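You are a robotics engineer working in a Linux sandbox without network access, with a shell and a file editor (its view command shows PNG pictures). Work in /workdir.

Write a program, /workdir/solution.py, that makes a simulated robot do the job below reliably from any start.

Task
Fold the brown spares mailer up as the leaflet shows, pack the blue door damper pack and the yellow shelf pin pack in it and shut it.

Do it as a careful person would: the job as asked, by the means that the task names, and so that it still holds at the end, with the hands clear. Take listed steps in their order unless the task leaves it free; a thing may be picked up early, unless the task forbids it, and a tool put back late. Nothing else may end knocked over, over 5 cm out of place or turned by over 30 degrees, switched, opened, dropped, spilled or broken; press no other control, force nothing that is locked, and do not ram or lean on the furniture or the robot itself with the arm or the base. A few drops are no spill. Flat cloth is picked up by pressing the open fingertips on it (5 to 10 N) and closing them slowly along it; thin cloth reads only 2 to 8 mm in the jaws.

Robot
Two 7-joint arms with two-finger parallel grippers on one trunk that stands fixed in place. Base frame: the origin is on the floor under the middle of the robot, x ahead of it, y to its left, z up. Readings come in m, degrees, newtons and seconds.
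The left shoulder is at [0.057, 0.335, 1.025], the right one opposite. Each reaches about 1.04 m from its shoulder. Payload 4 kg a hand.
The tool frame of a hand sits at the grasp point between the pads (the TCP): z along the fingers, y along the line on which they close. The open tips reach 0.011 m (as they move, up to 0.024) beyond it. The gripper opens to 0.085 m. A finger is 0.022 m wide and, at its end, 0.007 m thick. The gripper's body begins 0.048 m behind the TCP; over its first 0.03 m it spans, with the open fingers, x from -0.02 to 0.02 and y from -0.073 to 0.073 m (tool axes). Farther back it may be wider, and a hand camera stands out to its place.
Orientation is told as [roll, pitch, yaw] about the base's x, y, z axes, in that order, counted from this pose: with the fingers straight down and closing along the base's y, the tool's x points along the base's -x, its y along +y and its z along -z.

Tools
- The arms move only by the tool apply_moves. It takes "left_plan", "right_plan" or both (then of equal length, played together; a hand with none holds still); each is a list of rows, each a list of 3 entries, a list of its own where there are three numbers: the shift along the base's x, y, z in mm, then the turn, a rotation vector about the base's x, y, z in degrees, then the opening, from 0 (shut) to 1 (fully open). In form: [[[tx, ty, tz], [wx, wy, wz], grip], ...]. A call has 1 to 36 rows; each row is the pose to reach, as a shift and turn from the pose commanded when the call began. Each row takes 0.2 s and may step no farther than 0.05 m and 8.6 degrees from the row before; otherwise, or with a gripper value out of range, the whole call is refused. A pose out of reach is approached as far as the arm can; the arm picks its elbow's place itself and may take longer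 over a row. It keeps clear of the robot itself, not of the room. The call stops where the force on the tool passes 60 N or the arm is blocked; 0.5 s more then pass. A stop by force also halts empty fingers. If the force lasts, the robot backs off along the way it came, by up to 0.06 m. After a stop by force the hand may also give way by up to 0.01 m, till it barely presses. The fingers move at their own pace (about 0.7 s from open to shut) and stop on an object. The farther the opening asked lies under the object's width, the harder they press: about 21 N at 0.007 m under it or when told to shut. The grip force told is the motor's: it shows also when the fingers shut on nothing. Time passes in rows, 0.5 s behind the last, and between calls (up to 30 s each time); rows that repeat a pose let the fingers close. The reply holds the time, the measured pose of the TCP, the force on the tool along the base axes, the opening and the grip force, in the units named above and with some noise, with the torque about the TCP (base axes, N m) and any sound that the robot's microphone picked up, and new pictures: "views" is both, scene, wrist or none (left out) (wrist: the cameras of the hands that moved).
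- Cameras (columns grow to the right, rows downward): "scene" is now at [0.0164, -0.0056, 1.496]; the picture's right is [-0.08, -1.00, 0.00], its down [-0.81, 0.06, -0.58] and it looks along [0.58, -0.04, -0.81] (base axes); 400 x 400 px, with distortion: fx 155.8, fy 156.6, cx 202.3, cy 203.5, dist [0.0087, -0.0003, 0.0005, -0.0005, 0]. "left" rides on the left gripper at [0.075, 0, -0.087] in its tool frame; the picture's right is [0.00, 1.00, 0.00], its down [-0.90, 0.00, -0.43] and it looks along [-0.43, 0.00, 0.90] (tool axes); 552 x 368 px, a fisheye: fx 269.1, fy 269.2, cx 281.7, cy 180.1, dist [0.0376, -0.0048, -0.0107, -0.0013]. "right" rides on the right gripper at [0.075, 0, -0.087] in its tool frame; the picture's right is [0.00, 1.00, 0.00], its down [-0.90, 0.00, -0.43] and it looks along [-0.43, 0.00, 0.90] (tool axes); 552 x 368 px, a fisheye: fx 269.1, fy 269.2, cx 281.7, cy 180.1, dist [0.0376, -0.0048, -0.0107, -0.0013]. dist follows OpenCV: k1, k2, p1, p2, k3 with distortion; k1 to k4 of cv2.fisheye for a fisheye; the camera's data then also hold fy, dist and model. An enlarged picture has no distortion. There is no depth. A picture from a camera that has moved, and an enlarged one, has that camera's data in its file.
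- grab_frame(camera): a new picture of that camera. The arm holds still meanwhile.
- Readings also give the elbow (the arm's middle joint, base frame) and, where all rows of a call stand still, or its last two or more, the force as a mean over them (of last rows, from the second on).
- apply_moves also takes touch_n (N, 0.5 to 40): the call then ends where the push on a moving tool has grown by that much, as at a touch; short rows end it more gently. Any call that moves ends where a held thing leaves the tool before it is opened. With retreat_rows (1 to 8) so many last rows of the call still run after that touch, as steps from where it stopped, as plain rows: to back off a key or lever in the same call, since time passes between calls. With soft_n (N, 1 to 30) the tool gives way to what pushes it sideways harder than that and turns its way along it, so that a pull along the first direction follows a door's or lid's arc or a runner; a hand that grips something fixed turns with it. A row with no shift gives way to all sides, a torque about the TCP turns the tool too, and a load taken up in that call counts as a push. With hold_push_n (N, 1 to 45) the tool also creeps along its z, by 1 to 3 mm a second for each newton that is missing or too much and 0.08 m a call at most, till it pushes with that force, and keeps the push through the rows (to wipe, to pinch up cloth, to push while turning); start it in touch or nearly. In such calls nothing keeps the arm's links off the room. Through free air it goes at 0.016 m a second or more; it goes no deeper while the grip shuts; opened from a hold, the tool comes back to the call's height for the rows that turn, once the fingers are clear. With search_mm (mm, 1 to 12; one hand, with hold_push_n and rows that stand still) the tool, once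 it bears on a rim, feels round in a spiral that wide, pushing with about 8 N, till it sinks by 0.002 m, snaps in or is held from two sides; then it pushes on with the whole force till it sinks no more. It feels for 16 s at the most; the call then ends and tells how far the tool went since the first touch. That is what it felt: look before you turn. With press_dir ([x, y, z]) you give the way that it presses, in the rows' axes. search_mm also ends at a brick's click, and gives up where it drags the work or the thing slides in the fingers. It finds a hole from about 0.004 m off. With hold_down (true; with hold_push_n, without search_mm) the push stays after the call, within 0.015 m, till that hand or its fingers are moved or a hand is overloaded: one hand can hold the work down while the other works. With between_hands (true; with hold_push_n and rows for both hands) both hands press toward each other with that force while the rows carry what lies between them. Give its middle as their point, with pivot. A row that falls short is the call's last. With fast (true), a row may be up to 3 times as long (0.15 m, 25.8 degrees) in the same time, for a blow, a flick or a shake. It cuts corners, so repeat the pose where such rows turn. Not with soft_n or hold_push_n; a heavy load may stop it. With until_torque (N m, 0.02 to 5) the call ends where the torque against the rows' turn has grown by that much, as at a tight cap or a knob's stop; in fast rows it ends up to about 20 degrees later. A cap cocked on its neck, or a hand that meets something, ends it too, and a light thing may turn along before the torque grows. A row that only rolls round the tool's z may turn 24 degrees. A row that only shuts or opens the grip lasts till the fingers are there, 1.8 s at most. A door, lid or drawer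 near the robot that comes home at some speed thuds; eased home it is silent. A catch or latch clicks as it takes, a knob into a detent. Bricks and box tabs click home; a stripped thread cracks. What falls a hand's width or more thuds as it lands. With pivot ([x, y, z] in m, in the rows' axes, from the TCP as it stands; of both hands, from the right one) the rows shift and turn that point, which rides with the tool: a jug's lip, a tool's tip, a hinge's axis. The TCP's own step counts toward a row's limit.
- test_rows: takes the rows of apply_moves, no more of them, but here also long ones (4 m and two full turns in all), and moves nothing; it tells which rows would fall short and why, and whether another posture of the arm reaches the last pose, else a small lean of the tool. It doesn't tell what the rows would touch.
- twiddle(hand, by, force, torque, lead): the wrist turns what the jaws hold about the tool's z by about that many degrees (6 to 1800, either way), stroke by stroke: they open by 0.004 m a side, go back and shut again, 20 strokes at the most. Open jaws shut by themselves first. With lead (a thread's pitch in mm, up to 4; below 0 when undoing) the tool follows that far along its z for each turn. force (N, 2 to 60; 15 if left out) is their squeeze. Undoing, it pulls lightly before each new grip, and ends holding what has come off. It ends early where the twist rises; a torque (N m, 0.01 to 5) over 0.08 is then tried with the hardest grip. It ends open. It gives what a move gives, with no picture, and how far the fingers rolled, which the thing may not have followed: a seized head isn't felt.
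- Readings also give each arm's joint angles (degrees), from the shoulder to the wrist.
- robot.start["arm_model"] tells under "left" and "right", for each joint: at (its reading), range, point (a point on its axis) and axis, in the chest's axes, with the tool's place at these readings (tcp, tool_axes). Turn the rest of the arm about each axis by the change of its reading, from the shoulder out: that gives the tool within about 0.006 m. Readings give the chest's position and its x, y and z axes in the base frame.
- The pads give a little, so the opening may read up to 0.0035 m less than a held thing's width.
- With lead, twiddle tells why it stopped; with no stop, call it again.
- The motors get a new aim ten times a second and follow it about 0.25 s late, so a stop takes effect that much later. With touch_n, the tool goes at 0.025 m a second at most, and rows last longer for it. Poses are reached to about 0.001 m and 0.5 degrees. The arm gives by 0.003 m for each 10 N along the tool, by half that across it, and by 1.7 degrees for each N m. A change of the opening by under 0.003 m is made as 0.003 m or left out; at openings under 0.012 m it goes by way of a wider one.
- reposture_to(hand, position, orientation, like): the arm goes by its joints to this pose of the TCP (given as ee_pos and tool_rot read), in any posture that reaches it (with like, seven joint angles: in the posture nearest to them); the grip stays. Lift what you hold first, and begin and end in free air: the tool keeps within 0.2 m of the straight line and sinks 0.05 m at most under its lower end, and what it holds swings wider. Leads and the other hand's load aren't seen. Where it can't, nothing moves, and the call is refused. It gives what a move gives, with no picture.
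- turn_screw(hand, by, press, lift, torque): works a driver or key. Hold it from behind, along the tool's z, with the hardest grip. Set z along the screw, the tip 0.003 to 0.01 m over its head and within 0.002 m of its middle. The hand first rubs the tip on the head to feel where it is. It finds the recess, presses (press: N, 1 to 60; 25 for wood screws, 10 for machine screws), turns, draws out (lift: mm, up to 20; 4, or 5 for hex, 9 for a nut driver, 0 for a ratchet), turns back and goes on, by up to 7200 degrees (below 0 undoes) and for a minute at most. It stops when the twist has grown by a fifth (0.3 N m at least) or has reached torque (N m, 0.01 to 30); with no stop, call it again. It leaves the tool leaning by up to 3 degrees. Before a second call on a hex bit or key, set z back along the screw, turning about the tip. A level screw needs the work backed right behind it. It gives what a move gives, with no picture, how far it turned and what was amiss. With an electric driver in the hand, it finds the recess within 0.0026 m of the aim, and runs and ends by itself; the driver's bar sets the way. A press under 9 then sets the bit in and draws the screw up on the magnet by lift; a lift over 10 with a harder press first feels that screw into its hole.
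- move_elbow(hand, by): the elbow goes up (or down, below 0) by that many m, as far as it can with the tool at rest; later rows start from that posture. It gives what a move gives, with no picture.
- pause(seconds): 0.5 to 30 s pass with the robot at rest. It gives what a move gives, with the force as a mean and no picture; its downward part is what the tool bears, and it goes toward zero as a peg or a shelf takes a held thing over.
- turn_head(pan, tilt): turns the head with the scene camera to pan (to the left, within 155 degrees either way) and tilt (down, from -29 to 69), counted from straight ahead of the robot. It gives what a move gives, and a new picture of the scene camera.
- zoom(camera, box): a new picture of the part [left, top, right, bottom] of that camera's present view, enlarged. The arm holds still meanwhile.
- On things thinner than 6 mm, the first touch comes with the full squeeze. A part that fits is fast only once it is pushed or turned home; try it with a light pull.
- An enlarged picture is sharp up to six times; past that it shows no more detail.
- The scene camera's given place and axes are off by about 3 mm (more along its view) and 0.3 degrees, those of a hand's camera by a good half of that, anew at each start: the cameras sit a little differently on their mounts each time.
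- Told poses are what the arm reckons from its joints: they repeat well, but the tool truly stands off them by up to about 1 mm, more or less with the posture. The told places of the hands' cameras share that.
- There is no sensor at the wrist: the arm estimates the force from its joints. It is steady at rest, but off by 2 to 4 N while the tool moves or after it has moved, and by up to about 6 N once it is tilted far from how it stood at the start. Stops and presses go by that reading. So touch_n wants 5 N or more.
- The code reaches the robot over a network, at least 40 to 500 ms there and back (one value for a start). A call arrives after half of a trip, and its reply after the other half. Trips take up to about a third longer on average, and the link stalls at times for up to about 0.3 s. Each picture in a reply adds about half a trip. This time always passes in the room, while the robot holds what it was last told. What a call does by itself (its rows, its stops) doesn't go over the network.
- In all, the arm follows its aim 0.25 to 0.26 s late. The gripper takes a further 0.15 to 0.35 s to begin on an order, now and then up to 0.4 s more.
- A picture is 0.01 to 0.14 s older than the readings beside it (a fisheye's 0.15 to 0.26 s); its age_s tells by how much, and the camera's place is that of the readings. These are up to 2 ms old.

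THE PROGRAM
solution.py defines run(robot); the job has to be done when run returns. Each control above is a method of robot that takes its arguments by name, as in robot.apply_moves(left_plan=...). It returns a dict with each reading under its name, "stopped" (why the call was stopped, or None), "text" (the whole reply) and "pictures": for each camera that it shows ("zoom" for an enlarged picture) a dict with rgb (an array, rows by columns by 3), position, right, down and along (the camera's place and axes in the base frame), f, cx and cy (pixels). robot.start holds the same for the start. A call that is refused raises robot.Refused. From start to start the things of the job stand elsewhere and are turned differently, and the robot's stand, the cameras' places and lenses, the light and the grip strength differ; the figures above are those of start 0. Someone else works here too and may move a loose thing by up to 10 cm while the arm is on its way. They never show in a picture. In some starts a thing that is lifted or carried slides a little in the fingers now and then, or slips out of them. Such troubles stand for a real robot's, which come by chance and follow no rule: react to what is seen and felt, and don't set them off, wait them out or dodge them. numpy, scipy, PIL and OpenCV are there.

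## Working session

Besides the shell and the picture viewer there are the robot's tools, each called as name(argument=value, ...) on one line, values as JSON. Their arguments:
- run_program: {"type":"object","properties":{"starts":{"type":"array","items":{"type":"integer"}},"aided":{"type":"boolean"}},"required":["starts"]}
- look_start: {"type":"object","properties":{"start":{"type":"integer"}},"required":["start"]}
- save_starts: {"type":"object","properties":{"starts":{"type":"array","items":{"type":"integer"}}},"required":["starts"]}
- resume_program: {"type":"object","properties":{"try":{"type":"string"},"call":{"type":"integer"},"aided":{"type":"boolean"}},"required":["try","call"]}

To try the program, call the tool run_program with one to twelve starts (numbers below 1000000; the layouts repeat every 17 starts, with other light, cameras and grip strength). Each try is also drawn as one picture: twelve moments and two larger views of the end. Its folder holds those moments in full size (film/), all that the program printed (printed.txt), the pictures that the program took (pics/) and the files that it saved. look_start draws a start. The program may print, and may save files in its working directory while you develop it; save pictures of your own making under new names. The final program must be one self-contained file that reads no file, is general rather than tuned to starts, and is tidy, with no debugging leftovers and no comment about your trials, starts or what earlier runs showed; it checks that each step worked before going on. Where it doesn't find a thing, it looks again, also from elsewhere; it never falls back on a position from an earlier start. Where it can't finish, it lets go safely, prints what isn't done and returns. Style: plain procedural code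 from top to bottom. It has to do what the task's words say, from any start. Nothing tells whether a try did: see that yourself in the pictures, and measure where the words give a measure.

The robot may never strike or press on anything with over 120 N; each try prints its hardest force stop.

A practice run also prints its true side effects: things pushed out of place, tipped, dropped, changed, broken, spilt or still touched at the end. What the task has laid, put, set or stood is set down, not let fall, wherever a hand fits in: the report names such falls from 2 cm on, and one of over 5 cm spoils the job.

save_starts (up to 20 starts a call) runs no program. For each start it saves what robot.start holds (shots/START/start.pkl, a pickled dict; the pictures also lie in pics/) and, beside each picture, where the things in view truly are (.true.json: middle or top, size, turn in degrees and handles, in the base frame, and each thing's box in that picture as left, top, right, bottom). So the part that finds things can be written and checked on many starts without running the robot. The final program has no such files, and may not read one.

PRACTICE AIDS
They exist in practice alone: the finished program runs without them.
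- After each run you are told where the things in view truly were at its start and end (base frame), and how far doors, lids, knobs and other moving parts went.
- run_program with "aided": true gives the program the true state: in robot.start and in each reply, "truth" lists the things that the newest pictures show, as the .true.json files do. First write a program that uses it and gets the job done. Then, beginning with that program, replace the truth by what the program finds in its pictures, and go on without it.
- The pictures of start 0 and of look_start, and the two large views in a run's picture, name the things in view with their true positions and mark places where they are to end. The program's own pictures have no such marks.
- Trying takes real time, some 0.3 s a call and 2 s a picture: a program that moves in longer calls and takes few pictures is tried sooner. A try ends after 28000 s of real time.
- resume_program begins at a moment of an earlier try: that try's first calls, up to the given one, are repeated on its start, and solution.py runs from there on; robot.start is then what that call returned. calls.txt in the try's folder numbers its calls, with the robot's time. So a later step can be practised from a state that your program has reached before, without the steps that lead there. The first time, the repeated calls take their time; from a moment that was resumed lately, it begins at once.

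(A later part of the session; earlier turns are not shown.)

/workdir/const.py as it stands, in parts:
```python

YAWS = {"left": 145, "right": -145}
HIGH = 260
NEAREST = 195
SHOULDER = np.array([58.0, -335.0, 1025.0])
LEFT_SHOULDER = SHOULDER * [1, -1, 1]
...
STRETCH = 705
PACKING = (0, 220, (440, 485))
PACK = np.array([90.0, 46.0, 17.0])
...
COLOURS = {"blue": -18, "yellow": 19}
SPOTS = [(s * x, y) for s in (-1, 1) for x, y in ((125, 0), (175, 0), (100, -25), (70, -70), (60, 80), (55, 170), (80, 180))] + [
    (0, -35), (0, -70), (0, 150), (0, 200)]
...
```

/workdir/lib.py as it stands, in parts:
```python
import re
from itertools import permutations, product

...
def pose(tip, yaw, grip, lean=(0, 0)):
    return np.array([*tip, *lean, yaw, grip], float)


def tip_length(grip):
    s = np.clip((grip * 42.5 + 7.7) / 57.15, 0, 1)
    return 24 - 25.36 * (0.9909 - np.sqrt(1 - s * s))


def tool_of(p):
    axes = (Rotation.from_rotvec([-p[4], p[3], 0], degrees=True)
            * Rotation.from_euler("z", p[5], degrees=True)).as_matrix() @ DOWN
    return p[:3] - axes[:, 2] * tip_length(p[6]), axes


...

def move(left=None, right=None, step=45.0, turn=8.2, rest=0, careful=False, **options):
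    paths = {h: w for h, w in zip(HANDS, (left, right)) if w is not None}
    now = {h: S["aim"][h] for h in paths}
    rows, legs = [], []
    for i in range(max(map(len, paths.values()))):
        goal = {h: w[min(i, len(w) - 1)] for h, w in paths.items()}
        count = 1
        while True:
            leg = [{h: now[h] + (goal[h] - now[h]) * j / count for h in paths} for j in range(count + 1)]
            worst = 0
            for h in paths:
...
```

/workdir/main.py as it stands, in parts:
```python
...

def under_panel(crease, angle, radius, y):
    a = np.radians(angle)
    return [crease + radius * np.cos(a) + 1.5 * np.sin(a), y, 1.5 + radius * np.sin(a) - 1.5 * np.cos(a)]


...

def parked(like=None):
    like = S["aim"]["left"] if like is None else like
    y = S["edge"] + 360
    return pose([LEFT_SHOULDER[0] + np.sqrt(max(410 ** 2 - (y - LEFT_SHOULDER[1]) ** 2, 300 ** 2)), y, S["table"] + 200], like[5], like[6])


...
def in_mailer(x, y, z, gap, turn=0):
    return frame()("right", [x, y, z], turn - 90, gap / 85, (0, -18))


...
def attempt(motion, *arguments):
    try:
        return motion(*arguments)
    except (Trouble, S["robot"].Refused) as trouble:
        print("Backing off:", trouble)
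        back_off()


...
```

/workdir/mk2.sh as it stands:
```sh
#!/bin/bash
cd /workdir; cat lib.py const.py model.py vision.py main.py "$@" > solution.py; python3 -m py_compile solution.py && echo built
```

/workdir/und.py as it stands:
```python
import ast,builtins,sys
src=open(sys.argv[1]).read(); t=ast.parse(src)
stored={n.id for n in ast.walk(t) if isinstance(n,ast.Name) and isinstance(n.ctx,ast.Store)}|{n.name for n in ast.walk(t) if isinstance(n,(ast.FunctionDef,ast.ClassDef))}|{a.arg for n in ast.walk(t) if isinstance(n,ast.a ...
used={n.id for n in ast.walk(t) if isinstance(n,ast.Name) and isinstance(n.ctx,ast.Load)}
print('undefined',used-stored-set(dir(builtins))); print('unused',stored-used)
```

```bash
cd /workdir && sed -n 400,790p main.py
```

```text
        move(right=[jaws(75, 80, 30, 0)])
    unclamp(side)
    S["bends"].update(dict.fromkeys(["front", "back"] + [(name, side) for name in ("front ear", "back ear", "outer", "top", "inner")], 90))
    return pinched


def fold_wing(side):
    """The left hand holds the lid while the right one strokes a wing far over, so that it springs back to square."""
    at = frame(0, side)

    def hold(z, grip):
        return at("left", [5 - 0.18 * (z - 150), 56.4, z], 180, grip, (-10, 0))

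    def finger(x, y):
        return at("right", [x, y, 128], -90, 0, (65, 0))

    aside = at("left", [-190, -40, 270], 180, 0.5)
    move(left=[parked(aside), aside, hold(270, 0.5), hold(156, 0.5)],
         right=[at("right", [200, -40, HIGH], -90, 0), finger(200, -20), finger(190, 95), finger(119, 95)])
    move(left=[hold(152, 0)], rest=4)
    if not 0.8 < width("left") < 7:
        raise Trouble("the left hand missed the lid")
    move(left=[hold(146, 0)], step=5)
    move(right=[finger(*p) for p in ((119, 72), (117, 52), (106, 37), (90, 26), (78, 18), (67, 18), (56, 27), (52, 39))],
         step=12, rest=2)
    move(right=[finger(56, 25), finger(69, 10), finger(90, -15), finger(190, -30)], step=20)
    move(left=[hold(156, 0.5)], rest=3)
    move(left=[hold(270, 0.5), aside])
    S["bends"]["wing", side] = 91


def steadying(z):
    return frame()("left", [-97 - 0.3 * (z - 60), -22, z], 180, 0, (-17, 0))


def steady(right):
    """The left fingertips press on the near side wall while the right hand goes its way."""
    aside = frame()("left", [-140, 90, 200], 180, 0)
    move(left=[parked(aside), aside, steadying(130), steadying(70)], right=[right])
    move(left=[steadying(46)], step=6)


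def unsteady():
    move(left=[steadying(130), frame()("left", [-140, 90, 200], 180, 0)])


def fold_tuck():
    """Pinches the tuck flap and bends it square; it springs half way back and so will bear on the front wall."""
    at = frame()

    def pinch(angle, radius, grip, back=0):
        a = np.radians(angle)
        return at("right", [40, 58 + back - radius * np.sin(a), 170 + radius * np.cos(a)], 0, grip, (0, -angle))

    steady(at("right", [70, 0, HIGH], 0, 0.5))
    move(right=[pinch(0, 80, 0.5), pinch(0, 14, 0.5)])
    move(right=[pinch(0, 14, 0)], rest=4)
    if not 0.8 < width("right") < 7:
        raise Trouble("the right hand missed the tuck flap")
    move(right=[pinch(a, 14, 0, a / 6) for a in range(10, 91, 10)], turn=6, rest=3)
    move(right=[pinch(a, 14, 0, (a - 50) / 3) for a in (70, 50)], turn=6)
    move(right=[pinch(50, 14, 0.4)], rest=3)
    move(right=[pinch(50, 80, 0.4)])
    unsteady()
    S["bends"]["tuck"] = 50


def stretch(p):
    """How far the right wrist is from its shoulder in this pose."""
    place, axes = tool_of(p)
    return np.linalg.norm(place - HAND * axes[:, 2] - SHOULDER)


def room(points, radii, colour):
    """The least gap between these balls and the mailer, the leaflet's shelf, its far leg or the other pack."""
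    blocks = [(S["box"], (0, 0, 30), (95, 58, 30)), (S["box"], (0, 32, 135), (85, 30, 75)),
              ((0, S["edge"], 0), (700, 548, 125), (700, 100, 30)), ((0, S["edge"], 0), (980, 556, 50), (100, 100, 50))]
    blocks += [(pack, (0, 0, 0), PACK * [0.5, 0.5, 1]) for other, pack in S["packs"].items() if other != colour]
    gaps = []
    for place, middle, half in blocks:
        local = (points - [*place[:2], S["table"]]) @ cv2.Rodrigues(np.radians([0, 0, place[2]]))[0] - middle
        gaps.append((np.linalg.norm(np.maximum(np.abs(local) - half, 0), axis=1) - radii).min())
    return min(gaps)


def hand_room(p, colour):
    place, axes = tool_of(p)
    half = p[6] * 42.5
    balls = np.array([(0, s * (half + y), z, r) for s in (1, -1) for y, z, r in ((5, 10, 11), (12, -32, 22))]
                     + [(0, 0, -75, 42), (0, 0, -130, 48), (0, 0, -190, 48), (72, 0, -85, 30), (-40, 0, -85, 25)])
    return room(place + balls[:, :3] @ axes.T, balls[:, 3], colour)


def astride_pack(pack, way, z, gap):
    """The pose that takes a pack across its width, leaning along its length toward way."""
    middle = heading(pack[:2] - SHOULDER[:2]) - 160
    return pose([*pack[:2], S["table"] + z], middle + wrapped(way - 180 - middle), (pack[3] + gap) / 85, turned([18, 0], way))


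def best_grasp(colour, pack):
    """What the better of the two grasps of a pack lacks in reach or room, and the way that it leans."""
    def lack(way):
        poses = [astride_pack(pack, way, z, 22) for z in (7, 70)]
        return max(stretch(poses[0]) - STRETCH, 5 - min(hand_room(p, colour) for p in poses))

    return min((lack(way), way) for way in (pack[2], pack[2] + 180))


def look_for(colour):
    """Points the right hand at the place where this pack was last seen and measures it; failing that, the head looks."""
    for trial in range(4):
        way = S["packs"][colour][:2] - SHOULDER[:2]
        away, distance = heading(way), np.linalg.norm(way)
        beyond = max(distance - 680, 0)
        lean = heading([HIGH, 0.6 * beyond])
        place = SHOULDER[:2] + turned([min(distance - 20, 640) + 0.4 * beyond, 0], away)
        move(right=[raised(S["aim"]["right"], HIGH - 20), pose([*place, S["table"] + HIGH - 20], away - 180 + 25 * (trial == 2), 0.8, turned([-lean, 0], away))])
        view = hand_view()
        before = S["packs"][colour]
        seen = [name for name in COLOURS if noted(name, seen_pack(view, name, S["table"]), 2.6)]
        if colour not in seen:
            clear_view()
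            scan_for_packs([colour])
        elif np.linalg.norm(S["packs"][colour][:2] - before[:2]) < 90:
            return
    raise Unfinished(f"the {colour} pack is not seen clearly")


def best_drag(colour):
    """The poses, fingertips on the pack, that take it the freest way to a place where it can be grasped."""
    pack = S["packs"][colour]
    top = S["table"] + PACK[1] + PACK[2] - pack[3]
    away = heading(pack[:2] - SHOULDER[:2])

    def crowding(places):
        return max(60 - room(np.column_stack([places, np.full(len(places), S["table"] + 8)]), 0, colour), 0)

    def unfitness(end):
        return max(best_grasp(colour, [*end, *pack[2:]])[0], -25) + crowding([end]) + 0.02 * np.linalg.norm(end - pack[:2])

    def drag(end, bulge, lean, swing, spin):
        via = [max((pack[0] + end[0]) / 2, pack[0] + bulge), (pack[1] + 2 * end[1]) / 3]
        places = np.vstack([np.linspace(pack[:2], via, 5), np.linspace(via, end, 4)[1:]])
        leans = np.linspace(lean, min(lean, 16), len(places))
        poses = [pose([*place, top + 11 * np.sin(np.radians(a))], away + swing + spin - 180, 0.1, turned([-a, 0], away + swing))
                 for place, a in zip(places, leans)]
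        stretches = np.array([stretch(p) for p in poses])
        straight_wrist = max((leans - np.maximum(0.2 * stretches - 92, 20)).max(), 0)
        cost = (unfit[end] + 0.5 * crowding(places[2:]) + 3 * max(stretches.max() - 712, 0) + 0.7 * straight_wrist
                + 3 * max(18 - min(hand_room(p, colour) for p in poses), 0) + 0.05 * (lean + swing - spin))
        return cost, poses

    unfit = {end: unfitness(end) for end in product(S["box"][0] + np.arange(100, 320, 20), S["edge"] + np.arange(70, 330, 20))}
    holds = [(lean, swing, spin) for lean, swing, spin in product(range(0, 57, 8), (0, 25), (0, -60)) if lean < 45 or not spin]
    return min((drag(end, bulge, *hold) for end in sorted(unfit, key=unfit.get)[:24:3] for bulge in (-300, 0, 60) for hold in holds),
               key=lambda d: d[0])[1]


def draw_near(colour):
    """Presses the fingertips on a pack that cannot be taken where it lies and drags it to a better place."""
    poses = best_drag(colour)

    def lifted(p, by):
        return p + [0, 0, by, 0, 0, 0, 0]

    move(right=[raised(drawn_back(poses[0], 60), 160), drawn_back(lifted(poses[0], 10), 60), lifted(poses[0], 10)], step=30)
    move(right=[lifted(poses[0], -9)], step=4, rest=2)
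    move(right=[lifted(p, -9) for p in poses[1:]], step=14)
    S["packs"][colour][:2] = poses[-1][:2]
    move(right=[lifted(poses[-1], 15), drawn_back(lifted(poses[-1], 15), 60)], step=20)


def in_mailer(x, y, z, gap, turn=0):
    return frame()("right", [x, y, z], turn - 90, gap / 85, (0, -18))


def over_mailer():
    return frame()("right", [0, -60, HIGH], -90, 0.55)


def holding(pack):
    return abs(width("right") - pack[3] + 1) < 4.5


def withdraw(x, gap):
    move(right=[in_mailer(x, -2, 52, gap)], step=15)
    move(right=[in_mailer(0, -5, 70, 46), in_mailer(0, -50, 110, 46), over_mailer()])


def put_in(colour):
    """Takes the pack from the bench, lifts it over the front wall and sets it down against the back wall."""
    pack, x = S["packs"][colour], COLOURS[colour]
    lean, squeeze = best_grasp(colour, pack)[1], pack[3] - 9

    def outside(z, gap=-9):
        return astride_pack(pack, lean, z, gap)

    approach = [outside(z, 22) for z in (HIGH - 20, 180, 120, 70, 30)]
    move(right=[p for p in approach[:3] if stretch(p) < STRETCH] + approach[3:], step=35)
    if not move(right=[outside(6, 22)], step=5, careful=True, touch_n=10):
        raise Trouble("a finger came down on something")
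    move(right=[outside(6)], rest=4)
    way = [outside(42)] + [in_mailer(*p, squeeze) for p in ((165, -115, 42), (x, -122, 42), (x, -118, 82), (x, -7, 82))]
    if np.all(in_mailers_frame(pack)[:2] < [100, 0]):
        del way[1]
    if holding(pack) and move(right=way, step=30, turn=7, careful=True):
        move(right=[in_mailer(x, 2, 71, squeeze), in_mailer(x, 10, 8.5, squeeze)], step=5, careful=True, touch_n=9)
    if not holding(pack):
        raise Trouble(f"the {colour} pack is not in the fingers")
    height = S["aim"]["right"][2] - S["table"]
    if height > 32:
        move(right=[drawn_back(S["aim"]["right"], 150 - height), in_mailer(x, -125, 145, squeeze)], step=30, turn=7, careful=True)
        move(right=[in_mailer(x, -125, 6, squeeze)], step=5, careful=True, touch_n=9)
        raise Trouble(f"the {colour} pack met the mailer's rim and is set down before it")
    move(right=[shifted("right", grip=(pack[3] + 8) / 85)], rest=3)
    withdraw(x, pack[3] + 8)


def in_mailers_frame(pack):
    return np.array([*turned(pack[:2] - S["box"][:2], -S["box"][2]), pack[2] - S["box"][2], pack[3]])


def set_right(colour):
    """Takes hold of a pack that lies amiss in the mailer and sets it against the back wall."""
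    pack, x = in_mailers_frame(S["packs"][colour]), COLOURS[colour]
    turn = np.clip(wrapped(2 * pack[2] - 180) / 2, -30, 30)
    y = np.clip(pack[1] - 5, -18, 6)
    wide, squeeze = pack[3] + 12, pack[3] - 9
    move(right=[over_mailer(), in_mailer(pack[0], -50, 110, wide), in_mailer(pack[0], y - 9, 70, wide, turn)])
    if not move(right=[in_mailer(pack[0], y, 9, wide, turn)], step=5, careful=True, touch_n=10):
        raise Trouble("a finger came down on something")
    move(right=[in_mailer(pack[0], y, 9, squeeze, turn)], rest=4)
    if not holding(pack):
        raise Trouble(f"the {colour} pack is not in the fingers")
    move(right=[in_mailer(pack[0], y, 13, squeeze, turn)] + [in_mailer(x, y + 12 - pack[1], z, squeeze) for z in (13, 9)],
         step=5, turn=5, careful=True)
    move(right=[shifted("right", grip=(pack[3] + 8) / 85)], rest=3)
    withdraw(x, pack[3] + 8)


def push_aside(colour):
    """Pushes the first pack on toward the mailer's end, to make room for the second."""
    y = np.clip(in_mailers_frame(S["packs"][colour])[1], 0, 12)
    move(right=[over_mailer(), in_mailer(28, -50, 110, 0), in_mailer(28, -2, 52, 0)])
    move(right=[in_mailer(28, y, 10, 0), in_mailer(-17, y, 10, 0), in_mailer(-5, y, 12, 0)], step=10, careful=True)
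    withdraw(0, 0)


def is_packed(colour):
    """Whether the last look shows this pack within the mailer's walls."""
    found = min((seen_pack(S["view"], colour, S["table"] + z) for z in (3, 3 + PACK[2])), key=lambda f: f[0])
    return noted(colour, found, 2.6) and np.all(np.abs(in_mailers_frame(found[1])[:2]) < [75, 40])


def stowing(colour):
    """The motion that a pack in the mailer needs to be out of the way of the tuck flap, the wings and the other pack, if any."""
    corners = pack_corners(in_mailers_frame(S["packs"][colour]), 0)
    left, right = corners[:, 0].min(), corners[:, 0].max()
    first = COLOURS[colour] < 0
    if corners[:, 1].min() < -45 or left < -79 or right > (17 if first else 79):
        return set_right
    return push_aside if first and right > -10 else None


def shut_lid():
    """With the jaws astride its crease, steers the tuck flap in behind the front wall, then presses on the lid and tells whether it went home."""
    at = frame()

    def astride(lid, tuck, lean, radius=30):
        a, t = np.radians(lid), np.radians(lid + tuck)
        reach = (109.5 * np.array([-np.sin(a), np.cos(a)]) + radius * np.array([-np.sin(t), np.cos(t)])
                 + 1.5 * np.array([np.cos(t), np.sin(t)]))
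        outward, across = np.array([np.cos(a), np.sin(a)]), turned([1, 0], lean)
        gap = (1.5 - reach @ outward) / (across @ outward)
        return at("right", [10, *([56.4, 60.6] + reach + across * gap / 2)], 0, gap / 85, (0, -lean))

    def on_lid(y, z, gap=85, lean=10):
        return at("right", [10, *([y, z] - turned([gap / 2, 0], lean))], 0, gap / 85, (0, -lean))

    stages = [k for k in ((0, 90, 0, 36), (10, 100, 0, 36), (20, 100, 0, 36), (30, 100, 3, 34), (40, 100, 6, 32), (50, 106, 10, 30), (56, 113, 12, 30))
              if k[0] > min(S["bends"]["lid"], 55) - 6]
    lid, tuck, lean, radius = stages[0]
    squeeze = [astride(lid, t, lean, radius) for t in np.linspace(S["bends"]["tuck"] - 5, tuck, 4)]
    steady(at("right", [70, 0, HIGH], 0, 0.5))
    move(right=[raised(squeeze[0], 235), squeeze[0]], step=20)
    move(right=squeeze[1:] + [astride(*k) for k in stages[1:]], step=6, rest=2)
    move(right=[astride(62, 113, 15), astride(68, 113, 15), astride(73, 109, 15)], step=4, rest=1)
    move(right=[on_lid(0, 76, 60, 15), on_lid(-3, 72, 80), on_lid(-15, 70), on_lid(-30, 68), on_lid(-35, 62), on_lid(-35, 51)], step=4, rest=5)
    home = measured("right")[2] - S["aim"]["right"][2] < 9.5
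    move(right=[on_lid(-35, 70), on_lid(-35, 150)], step=20)
    unsteady()
    S["bends"].update(lid=90, tuck=90)
    return bool(home)


def back_off():
    """Opens both hands a little, draws them back along their fingers and lifts them."""
    S["aim"] = {hand: measured(hand) for hand in HANDS}
    move(**{hand: [shifted(hand, grip=min(width(hand) / 85 + 0.15, 1))] for hand in HANDS}, rest=3, careful=True)
    move(**{hand: [drawn_back(S["aim"][hand], 70)] for hand in HANDS}, step=20, careful=True)
    paths = {}
    for hand, shoulder in zip(HANDS, (LEFT_SHOULDER, SHOULDER)):
        now = S["aim"][hand]
        paths[hand] = [pose([*within(now[:2], shoulder, 600), S["table"] + HIGH], *now[5:])]
    move(**paths, step=30, careful=True)


def attempt(motion, *arguments):
    try:
        return motion(*arguments)
    except (Trouble, S["robot"].Refused) as trouble:
        print("Backing off:", trouble)
        back_off()


def bring(yaw, margin, span):
    """Moves the mailer until it stands turned by yaw, so far inside the bench's right edge and as far ahead in span as the packs allow."""
    goal = np.array([np.interp(S["ahead"], (445, 545), span), S["edge"] + margin, yaw])
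    for _ in range(14):
        if np.all(np.abs([*(S["box"] - goal)[:2], wrapped(S["box"][2] - yaw)]) < [16, 12, 6]):
            return
        attempt(carry if is_folded("front") else slide, goal)
        look()
    raise Unfinished("the mailer does not follow the hands")


def fold(station, motion, arguments, creases):
    """Brings the mailer to its station and works on these creases until a look shows them folded."""
    for _ in range(3):
        bring(*station)
        failed = attempt(motion, *arguments) is False
        look(creases)
        if not failed and all(is_folded(crease) for group in creases for crease in group):
            return
    raise Unfinished("the card does not stay folded")


def pack_up(colour):
    """Works on this pack until a look shows it in the mailer, then stows it there."""
    stowings = 0
    for _ in range(16):
        if is_packed(colour):
            motion = stowing(colour)
            stowings += 1
            if motion is None or stowings > 5:
                return
        else:
            bring(*PACKING)
            look_for(colour)
            motion = draw_near if best_grasp(colour, S["packs"][colour])[0] > 0 else put_in
        attempt(motion, colour)
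        look()
    raise Unfinished(f"the {colour} pack does not get into the mailer")


def steps():
    """The job in the leaflet's order."""
    ends = {-1: "left", 1: "right"}
    yield "finding the things", survey, ()
    yield "the front wall", fold, ((0, 64, (475, 535)), raise_wall, ["front"], [["front"]])
    yield "the back wall", fold, ((180, 92, (480, 545)), raise_wall, ["back"], [["back"]])
    for s in (-1, 1):
        yield f"the {ends[s]} ears", fold, ((-90 * s, 150, (500, 500)), fold_ears, [s], [[("front ear", s)], [("back ear", s)]])
    for s in (1, -1):
        yield f"the {ends[s]} side wall", fold, ((-90 * s, 150, (500, 500)), roll_side, [s], [[("outer", s), ("top", s), ("inner", s)]])
    for s in (-1, 1):
        yield f"the {ends[s]} lid wing", fold, ((-90 * s, 150, (500, 500)), fold_wing, [s], [[("wing", s)]])
    yield "the tuck flap", fold, (PACKING, fold_tuck, [], [["tuck"]])
    for colour in COLOURS:
        yield f"packing the {colour} pack", pack_up, (colour,)
    yield "shutting the lid", fold, (PACKING, shut_lid, [], [["lid"]])


def run(robot):
    begin(robot)
    todo = list(steps())
    try:
        while todo:
            _, step, arguments = todo[0]
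            step(*arguments)
            todo.pop(0)
        print("The mailer is folded, packed and shut.")
    except (Unfinished, Trouble, robot.Refused) as reason:
        if "table" in S:
            back_off()
        print(f"Stopped: {reason}. Not done:", ", ".join(name for name, _, _ in todo))
```

```bash
cd /workdir && mkdir -p bak48 && cp lib.py const.py model.py vision.py main.py bak48/ && python3 - <<'E'
import re
def sub(f, a, b):
    s=open(f).read(); assert s.count(a)==1,(f,a,s.count(a)); open(f,'w').write(s.replace(a,b))
sub('lib.py','import re\nfrom itertools','''"""Folds the mailer as its leaflet shows, packs the two packs in it and shuts it.

Lengths are in mm and angles in degrees. A hand's pose is (fingertips' x, y, z, lean along x and y, yaw, opening).
The mailer's frame has its origin in the middle of the floor, x along the front wall and y toward the lid.
After each motion a model of the card is fitted to a picture, and a step is repeated until that shows it done.
"""
import re
from itertools''')
sub('lib.py','S = {}\n','# What is known so far: the last reply, the poses aimed at, the bench, the mailer, its bends and the packs.\nS = {}\n')
sub('lib.py','def tip_length(grip):\n','def tip_length(grip):\n    """How far the fingertips reach beyond the TCP at this opening."""\n')
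sub('lib.py','def tool_of(p):\n','def tool_of(p):\n    """The TCP and the tool\'s axes in this pose."""\n')
sub('lib.py','careful=False, **options):\n    paths','careful=False, **options):\n    """Takes the hands through these poses in rows of at most step and turn; a stop raises Trouble or, if careful, gives False."""\n    paths')
sub('const.py','YAWS = {"left": 145, "right": -145}\nHIGH = 260\nNEAREST = 195\n','# The middle of each wrist\'s range, a height that clears the open mailer, and the least x that is clear of the robot.\nYAWS = {"left": 145, "right": -145}\nHIGH = 260\nNEAREST = 195\n')
sub('const.py','PACKING = (0','# Where the mailer stands to be packed: its yaw, its distance from the bench\'s right edge and the span of its x.\nPACKING = (0')
sub('const.py','SPOTS = [','# Places on the flat blank that a fingertip may press to slide it.\nSPOTS = [')
sub('main.py','def parked(like=None):\n','def parked(like=None):\n    """The left hand\'s waiting pose, between the mailer and the leaflet."""\n')
sub('main.py','def under_panel(crease, angle, radius, y):\n','def under_panel(crease, angle, radius, y):\n    """A point on the outer face of a panel that is bent up by angle, so far from its crease."""\n')
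sub('main.py','def in_mailer(x, y, z, gap, turn=0):\n','def in_mailer(x, y, z, gap, turn=0):\n    """The right hand\'s pose for work in the open mailer, leaning away from the lid."""\n')
sub('main.py','def attempt(motion, *arguments):\n','def attempt(motion, *arguments):\n    """Runs a motion; if it goes wrong, the hands back off, so that a new look can tell how things stand."""\n')
E
./mk2.sh && python3 und.py solution.py; wc solution.py; grep -n -i -E "truth|open\(|pickle|debug|trial" solution.py; sed -n 1,25p solution.py; sed -n 150,185p solution.py
```

```text
built
undefined set()
unused {'run', '_'}
 1270  8079 61135 solution.py
993:    for trial in range(4):
999:        move(right=[raised(S["aim"]["right"], HIGH - 20), pose([*place, S["table"] + HIGH - 20], away - 180 + 25 * (trial == 2), 0.8, turned([-lean, 0], away))])
"""Folds the mailer as its leaflet shows, packs the two packs in it and shuts it.

Lengths are in mm and angles in degrees. A hand's pose is (fingertips' x, y, z, lean along x and y, yaw, opening).
The mailer's frame has its origin in the middle of the floor, x along the front wall and y toward the lid.
After each motion a model of the card is fitted to a picture, and a step is repeated until that shows it done.
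"""
import re
from itertools import permutations, product

import numpy as np
import cv2
from scipy.optimize import least_squares
from scipy.spatial.transform import Rotation

HANDS = ("left", "right")
DOWN = np.diag([-1.0, 1.0, -1.0])
# What is known so far: the last reply, the poses aimed at, the bench, the mailer, its bends and the packs.
S = {}


class Trouble(Exception):
    """A motion went wrong; the hands back off and it is tried again."""


class Unfinished(Exception):
    return True


def shifted(hand, by=(0, 0, 0), grip=None):
    p = S["aim"][hand].copy()
    p[:3] += by
    if grip is not None:
        p[2] -= tip_length(grip) - tip_length(p[6])
        p[6] = grip
    return p


# The middle of each wrist's range, a height that clears the open mailer, and the least x that is clear of the robot.
YAWS = {"left": 145, "right": -145}
HIGH = 260
NEAREST = 195
SHOULDER = np.array([58.0, -335.0, 1025.0])
LEFT_SHOULDER = SHOULDER * [1, -1, 1]
UPPER_ARM, FOREARM, HAND = 421, 314, 309.5
STRETCH = 705
# Where the mailer stands to be packed: its yaw, its distance from the bench's right edge and the span of its x.
PACKING = (0, 220, (440, 485))
PACK = np.array([90.0, 46.0, 17.0])
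# The packs, each with the x in the mailer at which it is set down.
COLOURS = {"blue": -18, "yellow": 19}
# Places on the flat blank that a fingertip may press to slide it.
SPOTS = [(s * x, y) for s in (-1, 1) for x, y in ((125, 0), (175, 0), (100, -25), (70, -70), (60, 80), (55, 170), (80, 180))] + [
    (0, -35), (0, -70), (0, 150), (0, 200)]
# The angles that a crease can take, then those at which it counts as folded.
CREASE_LIMITS = {"front": (0, 125, 72, 115), "back": (0, 125, 72, 115), "front ear": (-70, 125, 65, 120), "back ear": (-70, 125, 65, 120),
                 "outer": (0, 93, 80, 100), "top": (0, 105, 72, 108), "inner": (0, 105, 81, 108), "wing": (0, 125, 70, 115),
                 "tuck": (0, 125, 36, 80), "lid": (-20, 95, 84, 100)}


def mirrored(points):
    return points + [(-x, y) for x, y in reversed(points)]
```

```bash
cd /workdir && sed -i 's/for trial in range(4):/for count in range(4):/; s/25 \* (trial == 2)/25 * (count == 2)/' main.py && ./mk2.sh && python3 und.py solution.py && cp solution.py final_049.py
```

```text
built
undefined set()
unused {'_', 'run'}
```

run_program(starts=[100,101,102,103,104,105,106,107,108,109,110,111])

```text
start 100: the program crashed; ended at 32 s after 9 calls; force stops 0; side effects: none; picture: runs/049_start100/film.png
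truly, at the start (base frame, m): brown spares mailer middle [0.563, 0.05, 0.731], turned 30.0 degrees; blue door damper pack middle [0.798, -0.058, 0.738], turned 166.0 degrees; brown spares mailer inside top [0.561, 0.053, 0.733], turned 30.0 degrees; yellow shelf pin pack middle [0.842, 0.105, 0.738], turned -152.0 degrees; mailer leaflet middle [0.623, 0.333, 0.987], turned 1.0 degrees; brown spares mailer left front ear middle [0.506, -0.081, 0.731], turned to -0.0 degrees (shut 90.0, open 0.0); brown spares mailer tuck flap middle [0.437, 0.267, 0.731], turned to -0.0 degrees (shut 90.0, open 0.0); brown spares mailer lid middle [0.478, 0.197, 0.731], turned to -0.0 degrees (shut 90.0, open 0.0); brown spares mailer right lid wing middle [0.567, 0.25, 0.731], turned to 0.0 degrees (shut 90.0, open 0.0); brown spares mailer left inner wall middle [0.4, -0.045, 0.731], turned to 0.0 degrees (shut 90.0, open 0.0); brown spares mailer left wall top middle [0.428, -0.028, 0.731], turned to 0.0 degrees (shut 90.0, open 0.0); brown spares mailer left outer wall middle [0.456, -0.012, 0.731], turned to -0.0 degrees (shut 90.0, open 0.0); brown spares mailer front wall middle [0.606, -0.025, 0.731], turned to 0.0 degrees (shut 90.0, open 0.0); brown spares mailer back wall middle [0.52, 0.124, 0.731], turned to -0.0 degrees (shut 90.0, open 0.0); brown spares mailer left lid wing middle [0.387, 0.146, 0.731], turned to 0.0 degrees (shut 90.0, open 0.0); brown spares mailer right back ear middle [0.62, 0.18, 0.731], turned to 0.0 degrees (shut 90.0, open 0.0)
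truly, at the end (base frame, m): brown spares mailer middle [0.563, 0.05, 0.731], turned 30.0 degrees; blue door damper pack middle [0.798, -0.058, 0.738], turned 166.0 degrees; brown spares mailer inside top [0.561, 0.053, 0.733], turned 30.0 degrees; yellow shelf pin pack middle [0.842, 0.105, 0.738], turned -152.0 degrees; brown spares mailer lid middle [0.478, 0.197, 0.731], turned to -0.0 degrees (shut 90.0, open 0.0); brown spares mailer left lid wing middle [0.387, 0.146, 0.731], turned to 0.0 degrees (shut 90.0, open 0.0); mailer leaflet middle [0.623, 0.333, 0.987], turned 1.0 degrees; brown spares mailer tuck flap middle [0.437, 0.267, 0.731], turned to -0.0 degrees (shut 90.0, open 0.0); brown spares mailer back wall middle [0.52, 0.124, 0.731], turned to -0.0 degrees (shut 90.0, open 0.0); brown spares mailer left back ear middle [0.421, 0.065, 0.731], turned to 0.0 degrees (shut 90.0, open 0.0); brown spares mailer right lid wing middle [0.567, 0.25, 0.731], turned to 0.0 degrees (shut 90.0, open 0.0); brown spares mailer right back ear middle [0.62, 0.18, 0.731], turned to 0.0 degrees (shut 90.0, open 0.0); brown spares mailer left outer wall middle [0.456, -0.012, 0.731], turned to -0.0 degrees (shut 90.0, open 0.0); brown spares mailer front wall middle [0.606, -0.025, 0.731], turned to 0.0 degrees (shut 90.0, open 0.0); brown spares mailer left wall top middle [0.428, -0.028, 0.731], turned to 0.0 degrees (shut 90.0, open 0.0); brown spares mailer right outer wall middle [0.669, 0.111, 0.731], turned to -0.0 degrees (shut 90.0, open 0.0)
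truly, parts that move: brown spares mailer left front ear turns from 90 (shut) to 0 (open) degrees: -0 at the start, -0 to -0 on the way, -0 at the end; brown spares mailer tuck flap turns from 90 (shut) to 0 (open) degrees: -0 at the start, -0 to -0 on the way, -0 at the end; brown spares mailer lid turns from 90 (shut) to 0 (open) degrees: -0 at the start, -0 to -0 on the way, -0 at the end; brown spares mailer right lid wing turns from 90 (shut) to 0 (open) degrees: 0 at the start, 0 to 0 on the way, 0 at the end; brown spares mailer left inner wall turns from 90 (shut) to 0 (open) degrees: 0 at the start, 0 to 0 on the way, 0 at the end; brown spares mailer left wall top turns from 90 (shut) to 0 (open) degrees: 0 at the start, 0 to 0 on the way, 0 at the end; brown spares mailer left outer wall turns from 90 (shut) to 0 (open) degrees: -0 at the start, -0 to -0 on the way, -0 at the end; brown spares mailer front wall turns from 90 (shut) to 0 (open) degrees: 0 at the start, 0 to 0 on the way, 0 at the end
Traceback (most recent call last):
  File "solution.py", line 1264, in run
    step(*arguments)
    ~~~~^^^^^^^^^^^^
  File "solution.py", line 654, in survey
    calibrate()
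    ~~~~~~~~~^^
  File "solution.py", line 620, in calibrate
    fit, spot, _, view = sighted(yaw, rising=True)
                         ~~~~~~~^^^^^^^^^^^^^^^^^^
  File "solution.py", line 569, in sighted
    view = hand_view()
  File "solution.py", line 532, in hand_view
    hide_fingers(view, S["aim"]["right"], width("right"))
                                          ~~~~~^^^^^^^^^
  File "solution.py", line 75, in width
    return S["reply"][hand + "_gripper_width"] * 1000
           ~~~~~~~~~~^^^^^^^^^^^^^^^^^^^^^^^^^
KeyError: 'right_gripper_width'

start 101: the program crashed; ended at 31 s after 9 calls; force stops 0; side effects: none; picture: runs/049_start101/film.png
truly, at the start (base frame, m): brown spares mailer middle [0.507, -0.06, 0.731], turned 1.0 degrees; blue door damper pack middle [0.81, -0.031, 0.738], turned -29.0 degrees; brown spares mailer inside top [0.507, -0.056, 0.733], turned 1.0 degrees; yellow shelf pin pack middle [0.802, 0.067, 0.738], turned -17.0 degrees; mailer leaflet middle [0.55, 0.334, 0.987], turned 0.0 degrees; brown spares mailer front wall middle [0.509, -0.145, 0.731], turned to 0.0 degrees (shut 90.0, open 0.0); brown spares mailer tuck flap middle [0.502, 0.192, 0.731], turned to -0.0 degrees (shut 90.0, open 0.0); brown spares mailer left front ear middle [0.394, -0.147, 0.731], turned to -0.0 degrees (shut 90.0, open 0.0); brown spares mailer right front ear middle [0.624, -0.142, 0.731], turned to -0.0 degrees (shut 90.0, open 0.0); brown spares mailer lid middle [0.504, 0.111, 0.731], turned to -0.0 degrees (shut 90.0, open 0.0); brown spares mailer left lid wing middle [0.4, 0.11, 0.731], turned to 0.0 degrees (shut 90.0, open 0.0); brown spares mailer left outer wall middle [0.384, -0.062, 0.731], turned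 to -0.0 degrees (shut 90.0, open 0.0); brown spares mailer right outer wall middle [0.63, -0.057, 0.731], turned to -0.0 degrees (shut 90.0, open 0.0); brown spares mailer right lid wing middle [0.607, 0.114, 0.731], turned to 0.0 degrees (shut 90.0, open 0.0); brown spares mailer left wall top middle [0.351, -0.063, 0.731], turned to 0.0 degrees (shut 90.0, open 0.0); brown spares mailer right wall top middle [0.663, -0.056, 0.731], turned to 0.0 degrees (shut 90.0, open 0.0)
truly, at the end (base frame, m): brown spares mailer middle [0.507, -0.06, 0.731], turned 1.0 degrees; blue door damper pack middle [0.81, -0.031, 0.738], turned -29.0 degrees; brown spares mailer inside top [0.507, -0.056, 0.733], turned 1.0 degrees; yellow shelf pin pack middle [0.802, 0.067, 0.738], turned -17.0 degrees; mailer leaflet middle [0.55, 0.334, 0.987], turned 0.0 degrees; brown spares mailer left lid wing middle [0.4, 0.11, 0.731], turned to 0.0 degrees (shut 90.0, open 0.0); brown spares mailer tuck flap middle [0.502, 0.192, 0.731], turned to -0.0 degrees (shut 90.0, open 0.0); brown spares mailer lid middle [0.504, 0.111, 0.731], turned to -0.0 degrees (shut 90.0, open 0.0); brown spares mailer left back ear middle [0.391, 0.023, 0.731], turned to 0.0 degrees (shut 90.0, open 0.0); brown spares mailer back wall middle [0.505, 0.027, 0.731], turned to -0.0 degrees (shut 90.0, open 0.0); brown spares mailer right lid wing middle [0.607, 0.114, 0.731], turned to 0.0 degrees (shut 90.0, open 0.0); brown spares mailer front wall middle [0.509, -0.145, 0.731], turned to 0.0 degrees (shut 90.0, open 0.0); brown spares mailer right outer wall middle [0.63, -0.057, 0.731], turned to -0.0 degrees (shut 90.0, open 0.0); brown spares mailer left outer wall middle [0.384, -0.062, 0.731], turned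 to -0.0 degrees (shut 90.0, open 0.0); brown spares mailer right front ear middle [0.624, -0.142, 0.731], turned to -0.0 degrees (shut 90.0, open 0.0); brown spares mailer left front ear middle [0.394, -0.147, 0.731], turned to -0.0 degrees (shut 90.0, open 0.0)
truly, parts that move: brown spares mailer front wall turns from 90 (shut) to 0 (open) degrees: 0 at the start, 0 to 0 on the way, 0 at the end; brown spares mailer tuck flap turns from 90 (shut) to 0 (open) degrees: -0 at the start, -0 to -0 on the way, -0 at the end; brown spares mailer left front ear turns from 90 (shut) to 0 (open) degrees: -0 at the start, -0 to -0 on the way, -0 at the end; brown spares mailer right front ear turns from 90 (shut) to 0 (open) degrees: -0 at the start, -0 to -0 on the way, -0 at the end; brown spares mailer lid turns from 90 (shut) to 0 (open) degrees: -0 at the start, -0 to -0 on the way, -0 at the end; brown spares mailer left lid wing turns from 90 (shut) to 0 (open) degrees: 0 at the start, 0 to 0 on the way, 0 at the end; brown spares mailer left outer wall turns from 90 (shut) to 0 (open) degrees: -0 at the start, -0 to -0 on the way, -0 at the end; brown spares mailer right outer wall turns from 90 (shut) to 0 (open) degrees: -0 at the start, -0 to -0 on the way, -0 at the end
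Traceback (most recent call last):
  File "solution.py", line 1264, in run
    step(*arguments)
    ~~~~^^^^^^^^^^^^
  File "solution.py", line 654, in survey
    calibrate()
    ~~~~~~~~~^^
  File "solution.py", line 620, in calibrate
    fit, spot, _, view = sighted(yaw, rising=True)
                         ~~~~~~~^^^^^^^^^^^^^^^^^^
  File "solution.py", line 569, in sighted
    view = hand_view()
  File "solution.py", line 532, in hand_view
    hide_fingers(view, S["aim"]["right"], width("right"))
                                          ~~~~~^^^^^^^^^
  File "solution.py", line 75, in width
    return S["reply"][hand + "_gripper_width"] * 1000
           ~~~~~~~~~~^^^^^^^^^^^^^^^^^^^^^^^^^
KeyError: 'right_gripper_width'

start 102: the program crashed; ended at 28 s after 9 calls; force stops 0; side effects: none; picture: runs/049_start102/film.png
truly, at the start (base frame, m): brown spares mailer middle [0.6, -0.11, 0.731], turned 71.0 degrees; blue door damper pack middle [0.825, -0.097, 0.738], turned 65.0 degrees; brown spares mailer inside top [0.596, -0.109, 0.733], turned 71.0 degrees; yellow shelf pin pack middle [0.783, 0.115, 0.738], turned -158.0 degrees; brown spares mailer left inner wall middle [0.538, -0.288, 0.731], turned to -0.0 degrees (shut 90.0, open 0.0); brown spares mailer left wall top middle [0.548, -0.257, 0.731], turned to -0.0 degrees (shut 90.0, open 0.0); brown spares mailer left outer wall middle [0.559, -0.226, 0.731], turned to -0.0 degrees (shut 90.0, open 0.0); brown spares mailer left front ear middle [0.642, -0.246, 0.731], turned to -0.0 degrees (shut 90.0, open 0.0); brown spares mailer left back ear middle [0.482, -0.19, 0.731], turned to 0.0 degrees (shut 90.0, open 0.0); brown spares mailer left lid wing middle [0.404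, -0.151, 0.731], turned to 0.0 degrees (shut 90.0, open 0.0); brown spares mailer front wall middle [0.681, -0.138, 0.731], turned to 0.0 degrees (shut 90.0, open 0.0); brown spares mailer back wall middle [0.518, -0.082, 0.731], turned to -0.0 degrees (shut 90.0, open 0.0); brown spares mailer lid middle [0.439, -0.054, 0.731], turned to -0.0 degrees (shut 90.0, open 0.0); mailer leaflet middle [0.539, 0.235, 0.987], turned 0.0 degrees; brown spares mailer tuck flap middle [0.363, -0.027, 0.731], turned to -0.0 degrees (shut 90.0, open 0.0); brown spares mailer right front ear middle [0.718, -0.029, 0.731], turned to -0.0 degrees (shut 90.0, open 0.0)
truly, at the end (base frame, m): brown spares mailer middle [0.6, -0.11, 0.731], turned 71.0 degrees; blue door damper pack middle [0.825, -0.097, 0.738], turned 65.0 degrees; brown spares mailer inside top [0.596, -0.109, 0.733], turned 71.0 degrees; yellow shelf pin pack middle [0.783, 0.115, 0.738], turned -158.0 degrees; mailer leaflet middle [0.539, 0.235, 0.987], turned 0.0 degrees; brown spares mailer tuck flap middle [0.363, -0.027, 0.731], turned to -0.0 degrees (shut 90.0, open 0.0); brown spares mailer right lid wing middle [0.472, 0.044, 0.731], turned to 0.0 degrees (shut 90.0, open 0.0); brown spares mailer lid middle [0.439, -0.054, 0.731], turned to -0.0 degrees (shut 90.0, open 0.0); brown spares mailer front wall middle [0.681, -0.138, 0.731], turned to 0.0 degrees (shut 90.0, open 0.0); brown spares mailer right back ear middle [0.558, 0.026, 0.731], turned to 0.0 degrees (shut 90.0, open 0.0); brown spares mailer back wall middle [0.518, -0.082, 0.731], turned to -0.0 degrees (shut 90.0, open 0.0); brown spares mailer right outer wall middle [0.64, 0.006, 0.731], turned to -0.0 degrees (shut 90.0, open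 0.0); brown spares mailer right front ear middle [0.718, -0.029, 0.731], turned to -0.0 degrees (shut 90.0, open 0.0); brown spares mailer left outer wall middle [0.559, -0.226, 0.731], turned to -0.0 degrees (shut 90.0, open 0.0); brown spares mailer left front ear middle [0.642, -0.246, 0.731], turned to -0.0 degrees (shut 90.0, open 0.0); brown spares mailer left lid wing middle [0.404, -0.151, 0.731], turned to 0.0 degrees (shut 90.0, open 0.0)
truly, parts that move: brown spares mailer left inner wall turns from 90 (shut) to 0 (open) degrees: -0 at the start, -0 to -0 on the way, -0 at the end; brown spares mailer left wall top turns from 90 (shut) to 0 (open) degrees: -0 at the start, -0 to -0 on the way, -0 at the end; brown spares mailer left outer wall turns from 90 (shut) to 0 (open) degrees: -0 at the start, -0 to -0 on the way, -0 at the end; brown spares mailer left front ear turns from 90 (shut) to 0 (open) degrees: -0 at the start, -0 to -0 on the way, -0 at the end; brown spares mailer left back ear turns from 90 (shut) to 0 (open) degrees: 0 at the start, 0 to 0 on the way, 0 at the end; brown spares mailer left lid wing turns from 90 (shut) to 0 (open) degrees: 0 at the start, 0 to 0 on the way, 0 at the end; brown spares mailer front wall turns from 90 (shut) to 0 (open) degrees: 0 at the start, 0 to 0 on the way, 0 at the end; brown spares mailer back wall turns from 90 (shut) to 0 (open) degrees: -0 at the start, -0 to -0 on the way, -0 at the end
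Traceback (most recent call last):
  File "solution.py", line 1264, in run
    step(*arguments)
    ~~~~^^^^^^^^^^^^
  File "solution.py", line 654, in survey
    calibrate()
    ~~~~~~~~~^^
  File "solution.py", line 620, in calibrate
    fit, spot, _, view = sighted(yaw, rising=True)
                         ~~~~~~~^^^^^^^^^^^^^^^^^^
  File "solution.py", line 569, in sighted
    view = hand_view()
  File "solution.py", line 532, in hand_view
    hide_fingers(view, S["aim"]["right"], width("right"))
                                          ~~~~~^^^^^^^^^
  File "solution.py", line 75, in width
    return S["reply"][hand + "_gripper_width"] * 1000
           ~~~~~~~~~~^^^^^^^^^^^^^^^^^^^^^^^^^
KeyError: 'right_gripper_width'

start 103: the program crashed; ended at 29 s after 9 calls; force stops 0; side effects: none; picture: runs/049_start103/film.png
truly, at the start (base frame, m): brown spares mailer middle [0.53, 0.033, 0.731], turned -71.0 degrees; blue door damper pack middle [0.833, -0.117, 0.738], turned 18.0 degrees; brown spares mailer inside top [0.534, 0.035, 0.733], turned -71.0 degrees; yellow shelf pin pack middle [0.846, 0.063, 0.738], turned 117.0 degrees; mailer leaflet middle [0.55, 0.333, 0.987], turned 0.0 degrees; brown spares mailer left wall top middle [0.479, 0.181, 0.731], turned to 0.0 degrees (shut 90.0, open 0.0); brown spares mailer left inner wall middle [0.469, 0.211, 0.731], turned to 0.0 degrees (shut 90.0, open 0.0); brown spares mailer left outer wall middle [0.49, 0.15, 0.731], turned to -0.0 degrees (shut 90.0, open 0.0); brown spares mailer left back ear middle [0.573, 0.17, 0.731], turned to 0.0 degrees (shut 90.0, open 0.0); brown spares mailer left front ear middle [0.413, 0.114, 0.731], turned to -0.0 degrees (shut 90.0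, open 0.0); brown spares mailer left lid wing middle [0.658, 0.188, 0.731], turned to 0.0 degrees (shut 90.0, open 0.0); brown spares mailer back wall middle [0.612, 0.062, 0.731], turned to -0.0 degrees (shut 90.0, open 0.0); brown spares mailer front wall middle [0.449, 0.005, 0.731], turned to 0.0 degrees (shut 90.0, open 0.0); brown spares mailer lid middle [0.691, 0.089, 0.731], turned to -0.0 degrees (shut 90.0, open 0.0); brown spares mailer right front ear middle [0.488, -0.103, 0.731], turned to -0.0 degrees (shut 90.0, open 0.0); brown spares mailer right inner wall middle [0.592, -0.144, 0.731], turned to 0.0 degrees (shut 90.0, open 0.0)
truly, at the end (base frame, m): brown spares mailer middle [0.53, 0.033, 0.731], turned -71.0 degrees; blue door damper pack middle [0.833, -0.117, 0.738], turned 18.0 degrees; brown spares mailer inside top [0.534, 0.035, 0.733], turned -71.0 degrees; yellow shelf pin pack middle [0.846, 0.063, 0.738], turned 117.0 degrees; mailer leaflet middle [0.55, 0.333, 0.987], turned 0.0 degrees; brown spares mailer left front ear middle [0.413, 0.114, 0.731], turned to -0.0 degrees (shut 90.0, open 0.0); brown spares mailer left wall top middle [0.479, 0.181, 0.731], turned to 0.0 degrees (shut 90.0, open 0.0); brown spares mailer left outer wall middle [0.49, 0.15, 0.731], turned to -0.0 degrees (shut 90.0, open 0.0); brown spares mailer left inner wall middle [0.469, 0.211, 0.731], turned to 0.0 degrees (shut 90.0, open 0.0); brown spares mailer left back ear middle [0.573, 0.17, 0.731], turned to 0.0 degrees (shut 90.0, open 0.0); brown spares mailer front wall middle [0.449, 0.005, 0.731], turned to 0.0 degrees (shut 90.0, open 0.0); brown spares mailer back wall middle [0.612, 0.062, 0.731], turned to -0.0 degrees (shut 90.0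, open 0.0); brown spares mailer right outer wall middle [0.571, -0.083, 0.731], turned to -0.0 degrees (shut 90.0, open 0.0); brown spares mailer right front ear middle [0.488, -0.103, 0.731], turned to -0.0 degrees (shut 90.0, open 0.0); brown spares mailer left lid wing middle [0.658, 0.188, 0.731], turned to 0.0 degrees (shut 90.0, open 0.0); brown spares mailer right back ear middle [0.648, -0.047, 0.731], turned to 0.0 degrees (shut 90.0, open 0.0)
truly, parts that move: brown spares mailer left wall top turns from 90 (shut) to 0 (open) degrees: 0 at the start, 0 to 0 on the way, 0 at the end; brown spares mailer left inner wall turns from 90 (shut) to 0 (open) degrees: 0 at the start, 0 to 0 on the way, 0 at the end; brown spares mailer left outer wall turns from 90 (shut) to 0 (open) degrees: -0 at the start, -0 to -0 on the way, -0 at the end; brown spares mailer left back ear turns from 90 (shut) to 0 (open) degrees: 0 at the start, 0 to 0 on the way, 0 at the end; brown spares mailer left front ear turns from 90 (shut) to 0 (open) degrees: -0 at the start, -0 to -0 on the way, -0 at the end; brown spares mailer left lid wing turns from 90 (shut) to 0 (open) degrees: 0 at the start, 0 to 0 on the way, 0 at the end; brown spares mailer back wall turns from 90 (shut) to 0 (open) degrees: -0 at the start, -0 to -0 on the way, -0 at the end; brown spares mailer front wall turns from 90 (shut) to 0 (open) degrees: 0 at the start, 0 to 0 on the way, 0 at the end
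Traceback (most recent call last):
  File "solution.py", line 1264, in run
    step(*arguments)
    ~~~~^^^^^^^^^^^^
  File "solution.py", line 654, in survey
    calibrate()
    ~~~~~~~~~^^
  File "solution.py", line 620, in calibrate
    fit, spot, _, view = sighted(yaw, rising=True)
                         ~~~~~~~^^^^^^^^^^^^^^^^^^
  File "solution.py", line 569, in sighted
    view = hand_view()
  File "solution.py", line 532, in hand_view
    hide_fingers(view, S["aim"]["right"], width("right"))
                                          ~~~~~^^^^^^^^^
  File "solution.py", line 75, in width
    return S["reply"][hand + "_gripper_width"] * 1000
           ~~~~~~~~~~^^^^^^^^^^^^^^^^^^^^^^^^^
KeyError: 'right_gripper_width'

start 104: the program crashed; ended at 35 s after 9 calls; force stops 0; side effects: none; picture: runs/049_start104/film.png
truly, at the start (base frame, m): brown spares mailer middle [0.623, 0.029, 0.731], turned 96.0 degrees; blue door damper pack middle [0.779, -0.162, 0.738], turned 175.0 degrees; brown spares mailer inside top [0.619, 0.028, 0.733], turned 96.0 degrees; yellow shelf pin pack middle [0.853, 0.042, 0.738], turned -100.0 degrees; mailer leaflet middle [0.611, 0.286, 0.987], turned -1.0 degrees; brown spares mailer right back ear middle [0.527, 0.135, 0.731], turned to 0.0 degrees (shut 90.0, open 0.0); brown spares mailer right wall top middle [0.607, 0.184, 0.731], turned to 0.0 degrees (shut 90.0, open 0.0); brown spares mailer right lid wing middle [0.442, 0.115, 0.731], turned to 0.0 degrees (shut 90.0, open 0.0); brown spares mailer right outer wall middle [0.61, 0.151, 0.731], turned to -0.0 degrees (shut 90.0, open 0.0); brown spares mailer right inner wall middle [0.604, 0.216, 0.731], turned to 0.0 degrees (shut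 90.0, open 0.0); brown spares mailer back wall middle [0.537, 0.02, 0.731], turned to -0.0 degrees (shut 90.0, open 0.0); brown spares mailer lid middle [0.453, 0.012, 0.731], turned to -0.0 degrees (shut 90.0, open 0.0); brown spares mailer right front ear middle [0.695, 0.152, 0.731], turned to -0.0 degrees (shut 90.0, open 0.0); brown spares mailer tuck flap middle [0.373, 0.004, 0.731], turned to -0.0 degrees (shut 90.0, open 0.0); brown spares mailer front wall middle [0.708, 0.038, 0.731], turned to 0.0 degrees (shut 90.0, open 0.0); brown spares mailer left back ear middle [0.55, -0.094, 0.731], turned to 0.0 degrees (shut 90.0, open 0.0)
truly, at the end (base frame, m): brown spares mailer middle [0.623, 0.029, 0.731], turned 96.0 degrees; blue door damper pack middle [0.779, -0.162, 0.738], turned 175.0 degrees; brown spares mailer inside top [0.619, 0.028, 0.733], turned 96.0 degrees; yellow shelf pin pack middle [0.853, 0.042, 0.738], turned -100.0 degrees; brown spares mailer right lid wing middle [0.442, 0.115, 0.731], turned to 0.0 degrees (shut 90.0, open 0.0); brown spares mailer tuck flap middle [0.373, 0.004, 0.731], turned to -0.0 degrees (shut 90.0, open 0.0); brown spares mailer lid middle [0.453, 0.012, 0.731], turned to -0.0 degrees (shut 90.0, open 0.0); brown spares mailer right back ear middle [0.527, 0.135, 0.731], turned to 0.0 degrees (shut 90.0, open 0.0); mailer leaflet middle [0.611, 0.286, 0.987], turned -1.0 degrees; brown spares mailer back wall middle [0.537, 0.02, 0.731], turned to -0.0 degrees (shut 90.0, open 0.0); brown spares mailer left outer wall middle [0.635, -0.093, 0.731], turned to -0.0 degrees (shut 90.0, open 0.0); brown spares mailer front wall middle [0.708, 0.038, 0.731], turned to 0.0 degrees (shut 90.0, open 0.0);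 brown spares mailer left back ear middle [0.55, -0.094, 0.731], turned to 0.0 degrees (shut 90.0, open 0.0); brown spares mailer left lid wing middle [0.463, -0.092, 0.731], turned to 0.0 degrees (shut 90.0, open 0.0); brown spares mailer left wall top middle [0.638, -0.126, 0.731], turned to 0.0 degrees (shut 90.0, open 0.0); brown spares mailer right outer wall middle [0.61, 0.151, 0.731], turned to -0.0 degrees (shut 90.0, open 0.0)
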